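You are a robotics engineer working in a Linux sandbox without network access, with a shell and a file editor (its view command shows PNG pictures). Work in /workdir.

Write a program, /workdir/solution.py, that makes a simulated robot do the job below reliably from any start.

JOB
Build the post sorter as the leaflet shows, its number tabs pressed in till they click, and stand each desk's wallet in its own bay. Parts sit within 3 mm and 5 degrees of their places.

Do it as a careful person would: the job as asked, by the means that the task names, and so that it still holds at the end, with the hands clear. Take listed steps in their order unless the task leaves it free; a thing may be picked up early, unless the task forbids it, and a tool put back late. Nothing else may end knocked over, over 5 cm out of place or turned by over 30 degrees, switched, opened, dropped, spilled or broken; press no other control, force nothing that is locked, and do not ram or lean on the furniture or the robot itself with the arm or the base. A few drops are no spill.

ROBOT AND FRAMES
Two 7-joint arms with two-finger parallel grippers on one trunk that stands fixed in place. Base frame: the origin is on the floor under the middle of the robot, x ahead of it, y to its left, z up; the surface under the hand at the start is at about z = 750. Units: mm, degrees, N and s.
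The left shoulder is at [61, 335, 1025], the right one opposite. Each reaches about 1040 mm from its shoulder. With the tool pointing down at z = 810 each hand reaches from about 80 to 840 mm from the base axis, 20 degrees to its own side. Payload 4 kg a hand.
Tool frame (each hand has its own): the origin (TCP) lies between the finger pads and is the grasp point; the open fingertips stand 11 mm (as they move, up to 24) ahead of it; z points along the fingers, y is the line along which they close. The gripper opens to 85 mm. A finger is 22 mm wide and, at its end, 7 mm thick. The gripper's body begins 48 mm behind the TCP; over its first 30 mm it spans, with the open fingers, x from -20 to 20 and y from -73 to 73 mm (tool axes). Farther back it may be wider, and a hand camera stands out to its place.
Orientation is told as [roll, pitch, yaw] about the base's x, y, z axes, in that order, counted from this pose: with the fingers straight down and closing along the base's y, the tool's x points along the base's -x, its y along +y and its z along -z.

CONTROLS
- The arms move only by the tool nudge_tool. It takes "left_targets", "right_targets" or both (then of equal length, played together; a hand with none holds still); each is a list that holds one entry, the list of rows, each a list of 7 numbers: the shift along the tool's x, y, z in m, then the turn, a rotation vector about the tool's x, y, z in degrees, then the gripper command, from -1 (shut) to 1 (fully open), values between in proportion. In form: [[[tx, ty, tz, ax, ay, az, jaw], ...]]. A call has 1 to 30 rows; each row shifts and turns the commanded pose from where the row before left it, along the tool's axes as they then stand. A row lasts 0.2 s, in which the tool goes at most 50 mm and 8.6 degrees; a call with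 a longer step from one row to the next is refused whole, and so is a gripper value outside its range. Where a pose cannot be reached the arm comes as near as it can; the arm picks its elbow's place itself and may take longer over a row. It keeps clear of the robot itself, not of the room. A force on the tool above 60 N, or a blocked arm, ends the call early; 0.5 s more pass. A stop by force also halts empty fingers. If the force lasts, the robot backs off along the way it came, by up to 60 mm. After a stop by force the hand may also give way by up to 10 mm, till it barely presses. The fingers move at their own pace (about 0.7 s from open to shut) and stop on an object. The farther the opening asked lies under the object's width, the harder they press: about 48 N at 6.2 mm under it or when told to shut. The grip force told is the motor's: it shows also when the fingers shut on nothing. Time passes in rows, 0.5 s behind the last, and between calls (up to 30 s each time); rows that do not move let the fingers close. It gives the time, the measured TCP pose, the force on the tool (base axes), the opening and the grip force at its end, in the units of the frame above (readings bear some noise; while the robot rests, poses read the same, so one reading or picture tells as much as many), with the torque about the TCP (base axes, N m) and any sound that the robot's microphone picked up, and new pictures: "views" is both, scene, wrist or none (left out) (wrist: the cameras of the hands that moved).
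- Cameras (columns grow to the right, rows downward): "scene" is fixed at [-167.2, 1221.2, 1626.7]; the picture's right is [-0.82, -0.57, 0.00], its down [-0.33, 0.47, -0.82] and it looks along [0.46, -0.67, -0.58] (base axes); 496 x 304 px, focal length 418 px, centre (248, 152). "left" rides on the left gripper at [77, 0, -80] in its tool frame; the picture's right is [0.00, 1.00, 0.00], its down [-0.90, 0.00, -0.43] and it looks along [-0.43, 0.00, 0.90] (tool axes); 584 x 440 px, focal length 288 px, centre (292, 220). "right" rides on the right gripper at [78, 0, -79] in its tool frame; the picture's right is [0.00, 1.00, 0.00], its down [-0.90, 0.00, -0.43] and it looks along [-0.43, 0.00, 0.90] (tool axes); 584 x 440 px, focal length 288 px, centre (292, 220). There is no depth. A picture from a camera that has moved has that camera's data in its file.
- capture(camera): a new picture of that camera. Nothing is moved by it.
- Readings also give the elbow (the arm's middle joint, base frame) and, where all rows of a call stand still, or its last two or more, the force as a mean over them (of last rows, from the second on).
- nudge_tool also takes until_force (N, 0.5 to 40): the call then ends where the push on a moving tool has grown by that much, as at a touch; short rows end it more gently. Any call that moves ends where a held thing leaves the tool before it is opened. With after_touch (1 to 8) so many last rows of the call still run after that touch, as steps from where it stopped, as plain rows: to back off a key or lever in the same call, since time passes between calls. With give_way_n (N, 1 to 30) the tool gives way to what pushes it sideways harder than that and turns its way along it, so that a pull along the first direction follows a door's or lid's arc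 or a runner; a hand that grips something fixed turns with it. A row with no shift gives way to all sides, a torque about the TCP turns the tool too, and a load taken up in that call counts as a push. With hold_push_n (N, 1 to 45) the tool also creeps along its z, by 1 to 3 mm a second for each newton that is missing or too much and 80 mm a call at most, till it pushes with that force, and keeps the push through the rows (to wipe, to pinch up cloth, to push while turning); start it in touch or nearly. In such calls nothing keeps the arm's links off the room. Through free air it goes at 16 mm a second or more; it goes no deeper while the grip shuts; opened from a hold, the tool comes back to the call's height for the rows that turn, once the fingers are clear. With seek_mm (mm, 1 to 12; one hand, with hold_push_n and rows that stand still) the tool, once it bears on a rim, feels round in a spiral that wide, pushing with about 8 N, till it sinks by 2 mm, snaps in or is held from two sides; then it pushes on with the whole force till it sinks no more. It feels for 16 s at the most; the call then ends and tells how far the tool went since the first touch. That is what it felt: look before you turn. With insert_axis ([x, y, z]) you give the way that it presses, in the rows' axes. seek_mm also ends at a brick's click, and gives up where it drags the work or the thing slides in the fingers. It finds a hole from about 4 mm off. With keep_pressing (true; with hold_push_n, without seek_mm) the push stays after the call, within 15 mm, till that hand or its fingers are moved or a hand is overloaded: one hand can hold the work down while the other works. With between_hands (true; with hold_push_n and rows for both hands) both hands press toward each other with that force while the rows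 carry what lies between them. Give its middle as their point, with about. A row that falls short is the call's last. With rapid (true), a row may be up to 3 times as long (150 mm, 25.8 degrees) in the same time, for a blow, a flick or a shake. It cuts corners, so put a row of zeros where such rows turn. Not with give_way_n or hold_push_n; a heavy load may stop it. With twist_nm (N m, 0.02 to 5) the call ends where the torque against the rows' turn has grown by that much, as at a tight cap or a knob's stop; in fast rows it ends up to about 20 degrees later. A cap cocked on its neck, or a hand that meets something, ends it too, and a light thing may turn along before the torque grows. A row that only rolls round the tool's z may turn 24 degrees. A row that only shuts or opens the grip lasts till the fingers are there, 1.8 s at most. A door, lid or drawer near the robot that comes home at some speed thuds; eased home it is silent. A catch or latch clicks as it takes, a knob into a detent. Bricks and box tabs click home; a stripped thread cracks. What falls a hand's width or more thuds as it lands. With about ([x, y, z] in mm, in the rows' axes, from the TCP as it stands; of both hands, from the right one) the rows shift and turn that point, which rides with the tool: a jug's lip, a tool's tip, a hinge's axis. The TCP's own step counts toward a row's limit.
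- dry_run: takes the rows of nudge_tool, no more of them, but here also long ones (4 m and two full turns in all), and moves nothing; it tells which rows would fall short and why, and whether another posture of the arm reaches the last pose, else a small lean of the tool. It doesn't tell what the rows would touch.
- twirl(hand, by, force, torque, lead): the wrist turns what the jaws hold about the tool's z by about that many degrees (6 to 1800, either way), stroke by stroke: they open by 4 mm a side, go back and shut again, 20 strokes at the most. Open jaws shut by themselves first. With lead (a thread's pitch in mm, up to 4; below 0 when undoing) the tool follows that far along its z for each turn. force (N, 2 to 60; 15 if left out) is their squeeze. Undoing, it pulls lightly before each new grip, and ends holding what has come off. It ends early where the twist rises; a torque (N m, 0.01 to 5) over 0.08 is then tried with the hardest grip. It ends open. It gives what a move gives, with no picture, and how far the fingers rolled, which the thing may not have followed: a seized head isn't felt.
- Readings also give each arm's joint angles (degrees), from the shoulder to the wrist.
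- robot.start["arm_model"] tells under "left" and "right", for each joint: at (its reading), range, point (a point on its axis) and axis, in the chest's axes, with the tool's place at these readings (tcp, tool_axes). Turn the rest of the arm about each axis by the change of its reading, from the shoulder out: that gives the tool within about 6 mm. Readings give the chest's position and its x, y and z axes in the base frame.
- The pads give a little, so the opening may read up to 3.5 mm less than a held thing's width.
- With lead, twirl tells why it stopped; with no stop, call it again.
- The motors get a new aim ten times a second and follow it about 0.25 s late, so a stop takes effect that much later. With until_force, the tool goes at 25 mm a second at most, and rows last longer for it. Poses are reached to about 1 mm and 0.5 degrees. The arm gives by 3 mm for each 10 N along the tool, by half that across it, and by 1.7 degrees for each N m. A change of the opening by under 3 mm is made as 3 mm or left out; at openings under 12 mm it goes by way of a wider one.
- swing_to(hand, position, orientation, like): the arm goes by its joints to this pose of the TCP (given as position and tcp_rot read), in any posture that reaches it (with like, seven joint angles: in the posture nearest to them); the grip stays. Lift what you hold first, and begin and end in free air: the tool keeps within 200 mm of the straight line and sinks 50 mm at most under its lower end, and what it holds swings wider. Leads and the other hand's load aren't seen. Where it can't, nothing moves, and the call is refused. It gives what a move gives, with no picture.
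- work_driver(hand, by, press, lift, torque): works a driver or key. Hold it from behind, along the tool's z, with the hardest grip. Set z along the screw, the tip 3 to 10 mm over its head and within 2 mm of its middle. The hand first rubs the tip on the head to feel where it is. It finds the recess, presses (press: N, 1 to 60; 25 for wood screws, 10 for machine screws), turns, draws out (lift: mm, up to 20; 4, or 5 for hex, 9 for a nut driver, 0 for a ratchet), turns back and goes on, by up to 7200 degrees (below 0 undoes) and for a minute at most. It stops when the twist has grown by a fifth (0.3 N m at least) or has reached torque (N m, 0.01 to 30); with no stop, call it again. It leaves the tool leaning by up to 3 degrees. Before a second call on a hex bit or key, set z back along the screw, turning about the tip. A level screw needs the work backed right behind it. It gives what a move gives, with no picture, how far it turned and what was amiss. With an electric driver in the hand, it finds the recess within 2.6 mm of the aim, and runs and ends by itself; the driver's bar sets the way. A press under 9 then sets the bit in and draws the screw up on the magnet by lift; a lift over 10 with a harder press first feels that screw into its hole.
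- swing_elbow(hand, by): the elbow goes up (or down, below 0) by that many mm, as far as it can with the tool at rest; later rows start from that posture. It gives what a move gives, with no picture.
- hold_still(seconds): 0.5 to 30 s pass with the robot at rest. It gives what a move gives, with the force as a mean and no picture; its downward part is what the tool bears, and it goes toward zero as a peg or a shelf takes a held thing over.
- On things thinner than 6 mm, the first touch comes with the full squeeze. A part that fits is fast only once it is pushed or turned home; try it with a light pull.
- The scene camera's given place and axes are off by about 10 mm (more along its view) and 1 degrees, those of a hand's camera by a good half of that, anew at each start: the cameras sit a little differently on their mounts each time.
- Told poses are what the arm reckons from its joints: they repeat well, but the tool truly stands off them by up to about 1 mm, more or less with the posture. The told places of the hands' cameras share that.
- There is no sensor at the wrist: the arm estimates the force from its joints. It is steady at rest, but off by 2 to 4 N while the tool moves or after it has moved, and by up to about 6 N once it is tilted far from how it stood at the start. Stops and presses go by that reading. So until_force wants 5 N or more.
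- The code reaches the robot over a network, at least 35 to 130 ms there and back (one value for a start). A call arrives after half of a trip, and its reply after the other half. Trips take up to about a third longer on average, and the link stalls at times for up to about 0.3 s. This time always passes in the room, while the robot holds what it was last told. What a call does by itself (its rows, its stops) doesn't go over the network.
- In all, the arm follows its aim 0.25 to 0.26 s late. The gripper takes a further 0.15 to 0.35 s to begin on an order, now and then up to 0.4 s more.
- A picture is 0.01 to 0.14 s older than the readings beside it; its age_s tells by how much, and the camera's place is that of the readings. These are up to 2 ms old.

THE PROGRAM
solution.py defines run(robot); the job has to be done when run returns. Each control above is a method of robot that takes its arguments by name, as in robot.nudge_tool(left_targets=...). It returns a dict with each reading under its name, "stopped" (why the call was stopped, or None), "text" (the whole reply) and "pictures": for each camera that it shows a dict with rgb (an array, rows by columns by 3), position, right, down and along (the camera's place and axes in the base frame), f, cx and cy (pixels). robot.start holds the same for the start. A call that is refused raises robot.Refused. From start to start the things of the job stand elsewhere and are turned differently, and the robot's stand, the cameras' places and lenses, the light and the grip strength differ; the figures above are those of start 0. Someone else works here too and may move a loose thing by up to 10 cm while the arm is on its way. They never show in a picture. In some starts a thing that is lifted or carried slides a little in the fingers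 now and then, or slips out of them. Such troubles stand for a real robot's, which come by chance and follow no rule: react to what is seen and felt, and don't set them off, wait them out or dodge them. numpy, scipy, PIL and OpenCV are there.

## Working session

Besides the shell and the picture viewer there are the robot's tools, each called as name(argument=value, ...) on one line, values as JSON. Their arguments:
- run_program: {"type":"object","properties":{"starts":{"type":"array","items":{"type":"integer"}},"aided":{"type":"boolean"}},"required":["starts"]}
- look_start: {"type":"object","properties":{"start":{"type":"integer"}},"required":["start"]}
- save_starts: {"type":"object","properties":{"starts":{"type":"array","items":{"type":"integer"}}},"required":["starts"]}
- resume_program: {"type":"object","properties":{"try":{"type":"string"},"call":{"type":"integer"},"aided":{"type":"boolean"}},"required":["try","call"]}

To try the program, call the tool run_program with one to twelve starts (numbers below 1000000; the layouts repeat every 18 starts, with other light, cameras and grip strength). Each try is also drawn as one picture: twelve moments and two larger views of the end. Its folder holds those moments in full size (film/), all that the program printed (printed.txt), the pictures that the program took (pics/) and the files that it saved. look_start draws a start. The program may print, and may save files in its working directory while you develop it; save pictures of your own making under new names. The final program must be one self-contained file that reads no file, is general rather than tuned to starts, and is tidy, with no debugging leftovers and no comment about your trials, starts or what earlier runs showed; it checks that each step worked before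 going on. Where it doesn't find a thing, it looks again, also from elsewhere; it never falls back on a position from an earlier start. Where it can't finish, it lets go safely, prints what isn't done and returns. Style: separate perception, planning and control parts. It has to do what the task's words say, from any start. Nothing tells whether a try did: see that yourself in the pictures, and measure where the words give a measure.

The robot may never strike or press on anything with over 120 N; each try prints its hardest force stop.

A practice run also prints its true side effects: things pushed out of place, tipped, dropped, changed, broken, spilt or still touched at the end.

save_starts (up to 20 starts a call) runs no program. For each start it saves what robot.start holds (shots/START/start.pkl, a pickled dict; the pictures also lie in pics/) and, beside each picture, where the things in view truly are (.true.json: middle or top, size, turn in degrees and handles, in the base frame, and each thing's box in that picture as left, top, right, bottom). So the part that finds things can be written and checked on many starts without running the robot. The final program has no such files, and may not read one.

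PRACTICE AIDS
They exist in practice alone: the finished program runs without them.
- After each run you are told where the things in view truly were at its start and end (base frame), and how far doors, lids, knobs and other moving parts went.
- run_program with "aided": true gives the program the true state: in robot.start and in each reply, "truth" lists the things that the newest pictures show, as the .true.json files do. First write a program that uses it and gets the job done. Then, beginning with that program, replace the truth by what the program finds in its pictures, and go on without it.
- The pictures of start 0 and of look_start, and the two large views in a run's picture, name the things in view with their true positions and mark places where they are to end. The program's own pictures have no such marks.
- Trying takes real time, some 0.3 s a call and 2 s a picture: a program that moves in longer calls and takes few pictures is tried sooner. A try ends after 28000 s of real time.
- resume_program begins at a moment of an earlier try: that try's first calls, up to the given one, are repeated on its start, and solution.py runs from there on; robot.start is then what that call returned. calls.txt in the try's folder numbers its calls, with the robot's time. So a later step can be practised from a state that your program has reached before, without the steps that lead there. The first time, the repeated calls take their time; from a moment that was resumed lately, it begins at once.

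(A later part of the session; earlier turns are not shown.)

```bash
cd /workdir && wc src/*.py && cat src/50_job.py
```

```text
  124   439  3468 src/00_head.py
  212  1297  9413 src/10_shapes.py
  265  1639 12966 src/20_perception.py
  162  1058  8723 src/22_tabs.py
  121   704  5716 src/30_kinematics.py
  293  1838 14447 src/32_planning.py
  306  1455 13603 src/40_control.py
  193  1212 10478 src/45_scout.py
  231  1084 10586 src/50_job.py
 1907 10726 89400 total
# ======================================================================================
# The job
# ======================================================================================

ROUNDS = 3  # how often the things left over from a step are gone through
SEARCH = [(0, 0), (0, 0), (1.5, 1), (-1.5, -1), (-1.5, 1.5), (1.5, -1.5)]  # round a place


@dataclass
class Seating:
    """How a kind of part goes into its place."""
    depth: float  # from its first touch to its place
    ledge: tuple  # a shift from its place by which it comes to rest at that first touch
    force: float
    proud: float = 2.5  # how high above its place it may stay
    leeway: float = 3.0  # how far beside it


PLATE_SEATING = Seating(14.1, (7, 0), 18)
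RAIL_SEATING = Seating(16, (8, -14), 15)
TAB_SEATING = Seating(10, (0, -6), 15, proud=5.5)  # it stays on its catch until it is pressed
WALLET_SEATING = Seating(95.2, (PITCH / 2, 0), 7, proud=22, leeway=16)


class Job:
    def __init__(self, robot):
        self.world = World()
        self.left, self.right = (Hand(robot, side, self.world) for side in ("left", "right"))
        self.left.partner, self.right.partner = self.right, self.left
        self.scout = Scout(self.world, self.left, self.right)
        self.stages = [(self.fit_plate, list(END_WALLS)), (self.fit_plate, list(DIVIDERS)),
                       (self.fit_rail, ["rail"]), (self.fit_tab, [f"{desk} tab" for desk in DESKS]),
                       (self.file_wallet, [f"{desk} wallet" for desk in DESKS])]

    def work_through(self, step, names):
        """Does the step for each of the things; what fails is tried again after the others."""
        tried = set()
        for name in [name for _ in range(ROUNDS) for name in names for _ in range(2)]:
            if name in names:
                try:
                    step(self.world[name], name in tried)
                    names.remove(name)
                except Trouble as trouble:
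                    print(f"{name}: {trouble}")
                    tried.add(name)
                    self.put_back()
        if names:
            raise Trouble(f"no try did for: {', '.join(names)}")

    def put_back(self):
        """Sets down what a hand still holds: where it was taken, or else right below."""
        for arm in (self.left, self.right):
            with contextlib.suppress(Trouble):
                if arm.load:
                    arm.go(shift(z=30) @ arm.origin @ arm.hold)
            with contextlib.suppress(Trouble):
                if arm.load:
                    arm.lower(at_height(arm.load.pose, arm.origin[2, 3]), 8, beyond=25)
                    arm.release(arm.width + 12)

    def pick(self, arm, thing, grip):
        if not self.scout.confirm(arm.approach(thing, grip), thing):
            raise Trouble(f"the {thing.name} is not where it was")
        arm.take(thing, grip)

    def mount(self, thing, carry, seating):
        """Takes a part to the base, feels it into its place and lets go."""
        if carry is None:
            raise Trouble(f"there is no way to carry the {thing.name}")
        arm, base = self.left, self.world["base"]
        seat = inverse(base.pose) @ carry.goal
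        self.pick(arm, thing, carry.grip)
        arm.sounds = ""
        for offset in SEARCH:
            self.hover(seat, seating)
            goal = base.pose @ shift(*offset) @ seat
            above = arm.lower(goal, seating.force)
            if "snap" not in arm.sounds and above > seating.proud:
                above = arm.seek(goal, seating.force)
            if "snap" in arm.sounds or -4 < above <= seating.proud:
                arm.release(carry.grip.opening)
                thing.pose, thing.carrier = base.pose @ seat, base
                return
            if abs(above - seating.depth) > 1.5:
                self.gauge(seat, seating)
        raise Trouble(f"the {thing.name} does not go in")

    def hover(self, seat, seating):
        """Holds the load over its place on the base, and measures the base from there."""
        arm, base = self.left, self.world["base"]
        for _ in range(3):
            tool = shift(z=seating.depth + 18) @ base.pose @ seat @ arm.hold
            if np.linalg.norm((tool - arm.aim)[:2, 3]) < 25:
                arm.move(at_height(arm.aim, tool[2, 3]), mm=20)
            else:
                arm.go(tool)
            if self.scout.confirm_sorter(arm.look()):
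                return
            self.scout.refind(base)
        raise Trouble("the base does not show clearly")

    def gauge(self, seat, seating):
        """Feels how far the load has slid down in the fingers, by resting it beside its place."""
        arm, base = self.left, self.world["base"]
        self.hover(seat, seating)
        slid = arm.lower(base.pose @ shift(*seating.ledge, seating.depth) @ seat, 12)
        if -4 < slid < 17:
            arm.hold = inverse(seat) @ shift(z=slid) @ seat @ arm.hold

    def is_in_place(self, thing, seat, leeway):
        """Looks whether a part sits in its place: from where the hand is, and if need be from higher up."""
        arm, base = self.left, self.world["base"]
        for yaw in (None, 150, 210):
            view = arm.look() if yaw is None else arm.look_at(position(thing), [260, 340], [thing], yaw)
            if (self.scout.confirm_sorter(view) and self.scout.confirm(view, thing)
                    and distance(thing.pose, base.pose @ seat) < leeway):
                return thing.pose[2, 3] < (base.pose @ seat)[2, 3] + 3
        return False

    def fit_part(self, thing, grips, seats, seating):
        """Puts a part into one of its seats on the base, which differ only in their turn."""
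        base = self.world["base"]
        if thing.carrier is base and self.is_in_place(thing, seats[0], seating.leeway):
            return
        self.mount(thing, self.left.choose(thing, grips, [base.pose @ seat for seat in seats]), seating)
        if not self.is_in_place(thing, seats[0], seating.leeway):
            raise Trouble(f"the {thing.name} is not seen in its place")

    def fit_plate(self, plate, again):
        if again:
            self.scout.refind(plate.carrier)
        self.fit_part(plate, plate_grips(plate), [(END_WALLS | DIVIDERS)[plate.name]], PLATE_SEATING)

    def fit_rail(self, rail, again):
        if again:
            self.scout.refind(rail.carrier or rail)
        if not rail.carrier:
            self.scout.measure_rail()
        self.fit_part(rail, rail_grips(), both_ways(RAIL_PLACE), RAIL_SEATING)

    def file_wallet(self, wallet, again):
        if again:
            self.scout.refind(wallet.carrier)
        self.fit_part(wallet, wallet_grips(), both_ways(BAYS[desk_of(wallet)]), WALLET_SEATING)

    def fit_tab(self, tab, again):
        if again and not tab.is_lost:
            self.scout.confirm(self.arm_near(tab).look(), tab)
        for _ in range(8):
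            if tab.is_lost:
                self.scout.search_tab(desk_of(tab), position(tab))
            socket = self.world["base"].pose @ SOCKETS[desk_of(tab)]
            if distance(tab.pose, socket) < 4:
                return self.press_home(tab)
            if carry := is_upright(tab.pose) and self.left.choose(tab, face_grips(), both_ways(socket)):
                self.mount(tab, carry, TAB_SEATING)
            else:
                self.set_on_stand(tab)
        raise Trouble(f"the {tab.name} cannot be stood up")

    def arm_near(self, thing):
        return min((self.left, self.right), key=lambda arm: distance(arm.aim, thing.pose))

    def press_home(self, tab):
        """Presses a tab in its socket till it clicks."""
        arm, base = self.left, self.world["base"]
        socket = base.pose @ SOCKETS[desk_of(tab)]
        tool = min((socket @ grip_pose((0, 0, 10.5), (0, way), 0, 0) for way in (-1, 1)),
                   key=lambda tool: angle_between(tool, arm.aim))
        if np.linalg.norm((tool - arm.aim)[:2, 3]) > 6:
            arm.go(shift(z=35) @ tool)
        for force in (25, 45, 45):
            if "snap" in arm.sounds:
                break
            above = arm.press(tool, force)
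        else:
            if "snap" not in arm.sounds and above > 1.3:
                raise Trouble(f"the {tab.name} does not click")
        arm.move(shift(z=35) @ tool)
        tab.pose, tab.carrier = socket, base
        if not self.is_in_place(tab, SOCKETS[desk_of(tab)], TAB_SEATING.leeway):
            raise Trouble(f"the {tab.name} is not seen in its place")

    def set_on_stand(self, tab):
        """Stands a tab on the stand; where it lies too awkwardly for that, lays it there handily."""
        upright, lying = (places_on_stand(self.world, tab, rest) for rest in (UPRIGHT, LYING))
        obstacles, handy = Obstacles(self.world.boxes(tab)), {}

        def is_handy(pose):
            if id(pose) not in handy:
                laid, start = Thing(tab.name, TAB, pose), self.left.kinematics.parked()
                grips = [grip for grip in tab_grips(pose) if grip.cost == 0]
                carry = best_carry(start, laid, grips, upright, obstacles)
                handy[id(pose)] = carry is not None and carry.cost < 4
            return handy[id(pose)]

        for wish, arm in itertools.product(([upright], [lying, is_handy]), (self.left, self.right)):
            if carry := arm.choose(tab, tab_grips(tab.pose), *wish):
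                self.pick(arm, tab, carry.grip)
                arm.draw_in()
                arm.go(shift(z=16) @ carry.goal @ arm.hold)
                arm.lower(carry.goal, 6)
                arm.release(carry.grip.opening)
                tab.pose = carry.goal
                return
        self.draw_out(tab)

    def draw_out(self, tab):
        """Slides a tab out of a corner that is too tight for the open fingers."""
        for arm in (self.right, self.left):
            if drag := plan_drag(arm.kinematics.parked(), tab, self.world):
                arm.park()
                arm.set_fingers(0)
                arm.go(shift(z=50) @ drag[0])
                if not self.scout.confirm(arm.look(), tab):
                    raise Trouble(f"the {tab.name} is not where it was")
                arm.drag(tab, *drag)
                self.scout.confirm(arm.look(), tab)
                return
        raise Trouble(f"there is no way to take the {tab.name}")


def run(robot):
    job = Job(robot)
    try:
        job.scout.survey()
        for step, names in job.stages:
            job.work_through(step, names)
    except Trouble as trouble:
        print(f"Stopped: {trouble}")
    job.left.park()
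```

```bash
cd /workdir && cat src/45_scout.py
```

```text
# ======================================================================================
# Looking: where to take the cameras, and what the pictures say about the things
# ======================================================================================

SWEEP = [(415, 640), (585, 640), (575, 320), (635, 10), (425, -110), (415, 230)]
SECOND_SWEEP = [(350, 800), (640, 760), (680, 480), (700, 160), (620, -160), (300, -100), (300, 440)]
TAB_SWEEP = list(itertools.product((300, 480, 660), (-190, 10, 210, 410)))


def position(thing):
    return thing.pose[:3, 3]


def desk_of(thing):
    return thing.name.split()[0]


def filled(rack, shape, seats):
    return Shape.joined([(rack, np.eye(4)), *((shape, seat) for seat in seats)])


class Scout:
    """Takes the hands' cameras over the desk and keeps the world up to date."""

    def __init__(self, world, left, right):
        self.world, self.left, self.right = world, left, right
        self.views = []

    def survey(self):
        """Finds all the things of the job."""
        world = self.world
        self.sweep(SWEEP, 500, 180)
        pose, _ = self.find("base", BASE, TABLE, 180, free=(0, 1, 2, 5))
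        world.add("base", BASE, pose)
        self.calibrate(self.left, self.views)
        self.find_plates()
        self.find_wallets()
        world.add("stand", STAND, self.find("stand", STAND, TABLE, 90)[0])
        world.add("desk", DESK, self.find("desk's corner", DESK, TABLE, 20,
                                          lambda pose: pose[1, 3] < position(world["stand"])[1])[0])
        world.add("rail", RAIL, self.find("rail", RAIL, TABLE + 26, 90, self.is_on_desk)[0])
        self.calibrate(self.right, [])
        for desk in DESKS:
            if not any(self.note_tab(view, desk) for view in self.views[::-1]):
                self.search_tab(desk, position(world["stand"]))

    def is_on_desk(self, pose):
        return (apply(inverse(self.world["desk"].pose), pose[:3, 3])[:2] > 0).all()

    def sweep(self, spots, height, yaw):
        for x, y in spots:
            target = np.array([x, y, TABLE])
            eyes = [eye - (25, 0, 0) for eye in eyes_above(self.left.kinematics.shoulder, target, [height])]
            self.views.append(self.left.look_from(eyes, target, yaw=yaw))

    def calibrate(self, arm, views):
        """Learns from the bare base how the arm's camera sits and how it shows grey."""
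        base = self.world["base"]
        views = [view for view in views if view.shows(apply(base.pose, BASE.points)).mean() > 0.4]
        for x, y, height, yaw in ((0, -50, 300, 100), (40, 0, 240, 180), (0, 50, 300, 260), (0, 0, 270, 320)):
            views.append(arm.look_at(position(base) + (x, y, DECK), [height, 360], [base], yaw))
        views = calibrate(views, base)
        if len(views) < 3:
            raise Trouble(f"the {arm.side} camera does not show the base clearly")
        deck = apply(base.pose, [(PITCH * (k - 2.5), y, DECK) for k in range(6) for y in (-30, 0, 30)])
        arm.grey[:] = np.median([view.colour_at(deck) for view in views], axis=0)

    def find(self, name, shape, z, turning, allowed=lambda pose: True, free=FLAT):
        """Searches the pictures for a shape and looks closely at its likely places: its pose and the view."""
        blockers = self.world.boxes()
        middles = [box.pose[:3, 3] for box in shape.boxes]

        def possible(pose):
            return allowed(pose) and all(box.gap_to(apply(pose, middles)).min() > 0 for box in blockers)

        for spots in ([], SECOND_SWEEP):
            self.sweep(spots, 440, 215)
            for guess in discover(self.views, shape, z, turning, blockers, possible, free)[:3]:
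                view = self.left.look_at(guess[:3, 3], [370, 430])
                self.views.append(view)
                pose, share = max((locate([view], shape, guess @ turn(z=flip), 45, 8, blockers, free)
                                   for flip in range(0, 2 * turning, 180)), key=lambda match: match[1])
                if share > 0.65:
                    return pose, view
        raise Trouble(f"the {name} was not found")

    def find_plates(self):
        pose, view = self.find("rack of walls", filled(PLATE_RACK, DIVIDER, PLATE_SEATS), TABLE, 180)
        rack = self.world.add("rack of walls", PLATE_RACK, pose)
        seats = sorted(PLATE_SEATS, key=lambda seat: top_paint(view, pose @ seat)["navy"])
        for name, seat in zip(END_WALLS | DIVIDERS, seats):
            self.world.add(name, END_WALL if name in END_WALLS else DIVIDER, pose @ seat, rack)

    def find_wallets(self):
        pose, view = self.find("rack of wallets", filled(WALLET_RACK, WALLET, WALLET_SEATS), TABLE, 90)
        rack = self.world.add("rack of wallets", WALLET_RACK, pose)
        paints = [top_paint(view, pose @ seat) for seat in WALLET_SEATS]
        _, order = linear_sum_assignment([[paint[desk] for paint in paints] for desk in DESKS])
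        for desk, k in zip(DESKS, order):
            self.world.add(f"{desk} wallet", WALLET, pose @ WALLET_SEATS[k], rack)

    def confirm(self, view, thing):
        """Measures a part in a view where it is expected; tells whether it is there."""
        if thing.shape is TAB:
            return self.confirm_tab(view, thing)
        blockers, foot = self.world.boxes(thing), shift(z=thing.pose[2, 3] - TABLE - 10)
        upright = place(*apply(thing.pose @ inverse(foot), (0, 0, 0)), yaw_of(thing.pose))
        poses = [fit([view], thing.shape, upright @ foot, blockers)]
        if thing.shape is not RAIL:  # a wall or a wallet may lean
            poses += [fit([view], thing.shape, upright @ turn(y=lean) @ foot, blockers, (1, 5), upright)
                      for lean in np.arange(-7, 7.1, 0.7) if abs(lean) > 1]
        if thing.shape is WALLET and thing.carrier.shape is BASE:  # or rest with one end on the lip or a stop
            level = at_height(upright @ foot, TABLE + DECK + 114)
            poses[0] = fit([view], WALLET, level, blockers)
            poses += [fit([view], WALLET, level @ shift(0, along, 5.7) @ turn(x=tip), blockers)
                      for tip in (-4.3, 4.3) for along in (-6, -3, 0, 3, 6)]
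        shares = [support([view], thing.shape, pose, blockers) for pose in poses]
        best = np.argmax(shares) if max(shares) > shares[0] + 0.05 else 0
        if shares[best] > 0.68:
            thing.pose = poses[best]
        return shares[best] > 0.68

    def confirm_sorter(self, view):
        """The same for the base with the walls and the rail on it, which hide most of its edges."""
        base = self.world["base"]
        group = [base, *(rider for rider in self.world.riders(base) if rider.shape not in (TAB, WALLET))]
        shape, blockers = self.world.shape_of(group), [box.grown(1) for box in self.world.boxes(*group)]
        pose = fit([view], shape, base.pose, blockers)
        if support([view], shape, pose, blockers, least=0.03) < 0.55:
            return False
        self.world.move(base, pose)
        return True

    def refind(self, thing):
        """Measures anew a thing that may have been moved, with all that stands in it."""
        group = [thing, *(rider for rider in self.world.riders(thing) if rider is not self.left.load)]
        shape = self.world.shape_of(group)
        for height, yaw in ((400, 180), (340, 120), (450, 240)):
            view = self.left.look_at(position(thing), [height, 370], group, yaw)
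            pose, share = locate([view], shape, thing.pose, 130, 30, self.world.boxes(*group))
            if share > 0.65:
                self.world.move(thing, pose)
                return
        raise Trouble(f"the {thing.name} is no longer found")

    def measure_rail(self):
        """The rail's ends show well only from its sides."""
        rail = self.world["rail"]
        blockers, yaw = self.world.boxes(rail), 180 + wrap(yaw_of(rail.pose) - 90, 180)
        views = []
        for side in (1, -1):
            eyes = [apply(rail.pose, (0, side * out, 230)) for out in (115, 80, -140, -60)]
            views.append(self.left.look_from(eyes, position(rail), [rail], yaw))
        poses = [fit(views, RAIL, locate([view], RAIL, rail.pose, 30, 4, blockers)[0] @ shift(along), blockers)
                 for view in views for along in (-6, 0, 6)]
        rail.pose = max(poses, key=lambda pose: support(views, RAIL, pose, blockers))
        if support(views, RAIL, rail.pose, blockers) < 0.75:
            raise Trouble("the rail is not where it was")

    def note_tab(self, view, desk):
        """Looks for a desk's tab anywhere in a view; tells whether it shows clearly."""
        pose, score = spot_tab(view, desk, self.world)
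        if score > 0.75:
            self.world.add(f"{desk} tab", TAB, pose)
        return score > 0.75

    def confirm_tab(self, view, tab):
        """Measures a tab in a close view; tells whether it lies as it was thought to."""
        desk, expected = desk_of(tab), tab.pose
        sunk = is_upright(expected) and position(tab)[2] < floor_under(position(tab), self.world) + 15
        pose, score = Patch(view, paint_map(view, desk), position(tab), self.world, sunk).match(expected)
        if score < 0.82 or distance(pose, expected) > 8:
            other, other_score = spot_tab(view, desk, self.world)
            if other_score > max(score + 0.05, 0.7) and distance(other, expected) < 150:
                pose, score = other, other_score
        tab.is_lost = score < 0.62
        tab.pose = expected if tab.is_lost else pose
        return not tab.is_lost and distance(pose, expected) < 8 and angle_between(pose, expected) < 15

    def search_tab(self, desk, last_seen):
        """Looks for a tab round where it was, then farther and farther off; notes its neighbours too."""
        spots = sorted(TAB_SWEEP, key=lambda spot: np.linalg.norm(spot - last_seen[:2]))
        low = [thing for thing in self.world.things.values() if thing.shape in (TAB, STAND, BASE)]
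        for x, y in [last_seen[:2], *spots]:
            arm = self.right if y < -100 else self.left
            view = arm.look_at(np.array([x, y, TABLE + 15]), [270, 340], low)
            if self.note_tab(view, desk):
                for other in DESKS:
                    tab = self.world.things.get(f"{other} tab")
                    if tab and not tab.carrier and other != desk:
                        self.note_tab(view, other)
                return
        raise Trouble(f"the {desk} tab was not found")
```

```bash
cd /workdir && cat src/40_control.py
```

```text
# ======================================================================================
# Control
# ======================================================================================

GIVE = 0.3  # of the arm along the fingers, in mm for each N
SWING_HEIGHT = 1070.0  # from where a move by the joints stays clear of the desk's things


class Arm:
    """One arm: keeps track of the commanded pose and turns poses into rows."""

    def __init__(self, robot, side):
        self.robot, self.side = robot, side
        self.kinematics = Kinematics(robot.start, side)
        self.reading = robot.start
        self.aim = self.pose
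        self.moves = 1  # how many readings the aim has been checked against
        self.jaw = 1.0
        self.mount = np.eye(4)  # from the camera's told pose to its true one
        self.grey = np.ones(3)  # the base's colour in the camera
        self.sounds = ""  # all that was heard in this arm's moves

    def _read(self, name):
        return np.array(self.reading[f"{self.side}_{name}"], float)

    @property
    def pose(self):
        pose = shift(*self._read("position"))
        pose[:3, :3] = Rotation.from_euler("xyz", self._read("tcp_rot"), degrees=True).as_matrix()
        return pose @ DOWN

    @property
    def joints(self):
        return self._read("joint angles")

    @property
    def posture(self):
        return Posture(self.kinematics, self.joints, self.aim)

    @property
    def width(self):
        return float(self._read("width"))

    @property
    def is_gripping(self):
        return self.width > 1.5 and self._read("finger_force") > 8

    def _call(self, control, **arguments):
        try:
            self.reading = getattr(self.robot, control)(**arguments)
        except self.robot.Refused as refusal:
            raise Trouble(f"{control} was refused: {refusal}") from None
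        self.sounds += str(self.reading.get("heard", ""))
        return self.reading["stopped"]

    def _rows(self, path):
        rows, last = [], self.aim
        for pose in path:
            step = step_of(inverse(last) @ pose)
            rows.append([*map(float, step[:3] / 1000), *map(float, step[3:]), self.jaw])
            last = pose
        return rows

    def play(self, path, **options):
        """Goes through the poses; returns why the move was stopped, or None."""
        for first in range(0, len(path), 30):
            part = path[first:first + 30]
            before = self.aim
            stopped = self._call("nudge_tool", **{f"{self.side}_targets": [self._rows(part)]}, **options)
            self.aim = part[-1]
            if stopped:
                self.aim = self._aim_after_stop(before, part[-1])
                return stopped
        return None

    def _aim_after_stop(self, start, goal):
        """A stopped move leaves the aim on its line, as far along as the tool got."""
        way = goal[:3, 3] - start[:3, 3]
        along = (self.pose[:3, 3] - start[:3, 3]) @ way / max(way @ way, 1e-6)
        aim = shift(*(along * way)) @ start
        aim[:3, :3] = min((start, goal), key=lambda pose: angle_between(pose, self.pose))[:3, :3]
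        if distance(aim, self.pose) > 3:
            aim[:3, 3] = self.pose[:3, 3]
        return aim if angle_between(aim, self.pose) < 1.5 else self.pose

    def follow(self, legs):
        """Moves through free air along the paths, with a halt after each."""
        for path in filter(None, legs):
            for _ in range(3):
                if stopped := self.play(path):
                    raise Trouble(f"the {self.side} arm did not get there: {stopped}")
                if self._check_aim():
                    break
                path = line(self.aim, path[-1])
            else:
                raise Trouble(f"the {self.side} arm does not reach {np.round(path[-1][:3, 3])}")

    def _check_aim(self):
        """Corrects the aim by where the tool rests in free air; tells whether the two agreed."""
        for _ in range(2):
            if distance(self.pose, self.aim) < 3 and angle_between(self.pose, self.aim) < 1.2:
                self.moves += 1
                error = step_of(inverse(self.aim) @ self.pose)
                share = 0.5 if distance(self.pose, self.aim) < 1.6 else 1  # small errors are partly stiction
                self.aim = self.aim @ nudge(np.r_[share * error[:3], error[3:] / min(self.moves, 25)])
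                return True
            self.play([self.aim])  # the arm may still be settling
        self.aim, self.moves = self.pose, 1
        return False

    def move(self, goal, mm=40.0):
        """A straight move through free air."""
        self.follow([self.kinematics.path(self.aim, goal, mm=mm)])

    def rise(self, by):
        self.move(shift(z=by) @ self.aim, mm=25)

    def feel(self, goal, force, mm=4.0):
        """A slow straight move that ends at a touch; tells whether there was one."""
        return self.play(self.kinematics.path(self.aim, goal, mm=mm), until_force=force) is not None

    def push(self, path, force, **options):
        """Goes through the poses while pushing along the fingers with that force; then eases off."""
        self.play(path, hold_push_n=force, **options)
        for _ in range(4):
            self.aim = self.pose
            force = -self._read("wrist_force") @ self.aim[:3, 2]
            if force > 6:
                self.aim = self.aim @ shift(z=GIVE * force)
                self.play([self.pose])
        self.moves = 0

    def swing(self, joints):
        """Goes by the joints into a posture."""
        pose = self.kinematics.forward(joints)[0]
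        turns = Rotation.from_matrix((pose @ DOWN)[:3, :3]).as_euler("xyz", degrees=True)
        self._call("swing_to", hand=self.side, position=pose[:3, 3].tolist(), orientation=turns.tolist(),
                   like=joints.tolist())
        self.aim, self.moves = self.pose, 1

    def set_fingers(self, width):
        jaw = float(np.clip(2 * width / 85 - 1, -1, 1))
        if jaw != self.jaw:
            self.jaw = jaw
            self.play([self.aim])

    def look(self):
        """A picture from the hand's camera, with the arm at rest."""
        self.play([self.aim])
        picture = self.robot.capture(camera=self.side)["pictures"][self.side]
        return View(picture, self.pose, self.width, self.mount, self.grey)


class Hand(Arm):
    """An arm that finds its way among the things and carries them, while its partner is parked."""

    def __init__(self, robot, side, world):
        super().__init__(robot, side)
        self.world = world
        self.partner = None
        self.load = None  # the thing in the fingers
        self.hold = None  # the tool in its frame
        self.origin = None  # its pose before it was taken

    @property
    def solid(self):
        held = moved(self.load.shape.boxes, inverse(self.hold)) if self.load else []
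        return hand(self.width) + held

    @property
    def obstacles(self):
        return Obstacles(self.world.boxes(self.load))

    @property
    def is_parked(self):
        return np.abs(self.joints - PARKED).max() < 10

    def play(self, path, **options):
        stopped = super().play(path, **options)
        if self.load:
            self.load.pose = self.pose @ inverse(self.hold)
            if not self.is_gripping:
                lost, self.load, self.aim = self.load, None, self.pose
                fallen = at_height(lost.pose, self.origin[2, 3])
                lost.pose = self.origin if distance(fallen, self.origin) < 30 else fallen
                lost.is_lost = lost.shape is TAB
                raise Trouble(f"the {lost.name} slipped out of the fingers")
        return stopped

    def go(self, goal):
        """Goes up, over the things and down to goal."""
        route = plan_route(self.posture, goal, self.solid, self.obstacles)
        if route.room < -5:
            raise Trouble(f"the {self.side} arm finds no way to {np.round(goal[:3, 3])}")
        self.partner.park()
        self.follow(route.legs)

    def park(self):
        """Rises well above the things and swings aside; this also undoes the elbow's drift."""
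        if self.is_parked:
            return
        if self.aim[2, 3] < SWING_HEIGHT - 30:
            outward = (self.aim[:3, 3] - self.kinematics.shoulder) * (1, 1, 0)
            inner = shift(*(440 / np.linalg.norm(outward) - 1) * outward) @ self.aim
            goals = [self.aim, *(place(*pose[:3, 3], yaw_of(pose @ DOWN)) @ DOWN for pose in (self.aim, inner))]
            routes = [plan_route(self.posture, at_height(goal, SWING_HEIGHT), self.solid, self.obstacles, 930)
                      for goal in goals]
            self.follow(max(routes, key=lambda route: min(route.room, 12)).legs or [self.lift_path()])
        self.swing(PARKED)

    def lift_path(self):
        return self.kinematics.path(self.aim, at_height(self.aim, SWING_HEIGHT))

    def choose(self, thing, grips, goals, will_do=lambda goal: True):
        """The best carry or None; the arm parks first where that makes it easier."""
        wish = thing, grips, goals, Obstacles(self.world.boxes(thing)), will_do
        carry = best_carry(self.posture, *wish)
        if not self.is_parked and (carry is None or carry.cost > carry.grip.cost + 5):
            other = best_carry(self.kinematics.parked(), *wish)
            if other and (carry is None or other.cost < carry.cost - 4):
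                self.park()
                return other
        return carry

    def look_from(self, eyes, target, subject=(), yaw=180):
        """A view of a point that belongs to the things named as subject."""
        blockers = self.world.boxes(self.load, *subject)
        route = plan_view(self.posture, self.solid, target, eyes, yaw, blockers, self.obstacles)
        if route is None and not self.is_parked:
            self.park()
            return self.look_from(eyes, target, subject, yaw)
        if route is None:
            raise Trouble(f"there is no way to look at {np.round(target)}")
        self.partner.park()
        self.follow(route.legs)
        return self.look()

    def look_at(self, target, heights, subject=(), yaw=180):
        return self.look_from(eyes_above(self.kinematics.shoulder, target, heights), target, subject, yaw)

    def approach(self, thing, grip):
        """Goes to just above a thing, and looks at it."""
        self.set_fingers(grip.opening)
        self.go(shift(z=50) @ thing.pose @ grip.tool)
        return self.look()

    def take(self, thing, grip):
        """From just above the thing: goes down round it and shuts the fingers."""
        goal, above = thing.pose @ grip.tool, self.aim[2, 3]
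        if distance(at_height(goal, above), self.aim) > 1.5 or angle_between(goal, self.aim) > 2:
            self.move(at_height(goal, above))
        if self.feel(goal, 9):
            self.move(at_height(self.aim, above))
            raise Trouble(f"the fingers met something on their way to the {thing.name}")
        self.set_fingers(grip.width - grip.squeeze)
        if not (self.is_gripping and -4 < self.width - grip.width < 2):
            self.set_fingers(grip.opening)
            self.move(at_height(self.aim, above))
            raise Trouble(f"the fingers did not shut on the {thing.name}")
        off = step_of(inverse(goal) @ self.pose) * (1, 0, 1, 0, 1, 0)  # the fingers centre what they shut on
        self.load, self.hold, self.origin = thing, grip.tool @ nudge(off), thing.pose

    def draw_in(self):
        """Brings a load that was taken near the desk's edge farther in, low over the desk."""
        self.follow(plan_way_in(self.posture, self.load, self.solid, self.obstacles, self.world["desk"]))

    def lower(self, goal, force, beyond=6.0):
        """Feels straight down with the load toward goal; returns how far above it the load stays."""
        tool = goal @ self.hold
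        if distance(at_height(tool, self.aim[2, 3]), self.aim) > 0.3 or angle_between(tool, self.aim) > 0.2:
            self.move(at_height(tool, self.aim[2, 3]))
        self.feel(shift(z=-beyond) @ tool, force)
        return self.pose[2, 3] - tool[2, 3]

    def seek(self, goal, force):
        """Feels round for the hole on whose rim the load bears; returns how far above goal the load stays."""
        self.push(2 * [self.aim], force, seek_mm=3, insert_axis=(-self.aim[2, :3]).tolist())
        return self.load.pose[2, 3] - goal[2, 3]

    def drag(self, thing, tool, way):
        """From just above: bears on a thing with the shut fingertips and slides it over the desk."""
        self.move(at_height(tool, self.aim[2, 3]))
        self.feel(shift(z=-6) @ tool, 7)
        if abs(self.pose[2, 3] - tool[2, 3]) > 3:
            self.rise(50)
            raise Trouble(f"the fingertips did not come down on the {thing.name}")
        start, bearing = self.pose, shift(z=-8 * GIVE) @ self.aim
        self.play(2 * [bearing] + line(bearing, way @ bearing, mm=10))
        thing.pose = shift(*(self.pose - start)[:2, 3]) @ thing.pose
        self.rise(50)

    def press(self, tool, force):
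        """Presses with the shut fingertips on what is right below them, at tool; returns how far above it stays."""
        self.set_fingers(0)
        self.move(shift(z=7) @ tool)
        self.feel(shift(z=-3) @ tool, 6, mm=3)
        self.push(8 * [self.aim], force)
        above = self.pose[2, 3] - tool[2, 3]
        self.rise(10)
        return above

    def release(self, opening):
        """Lets go of the load and rises clear of it."""
        self.load = None
        self.set_fingers(opening)
        self.rise(50)
```

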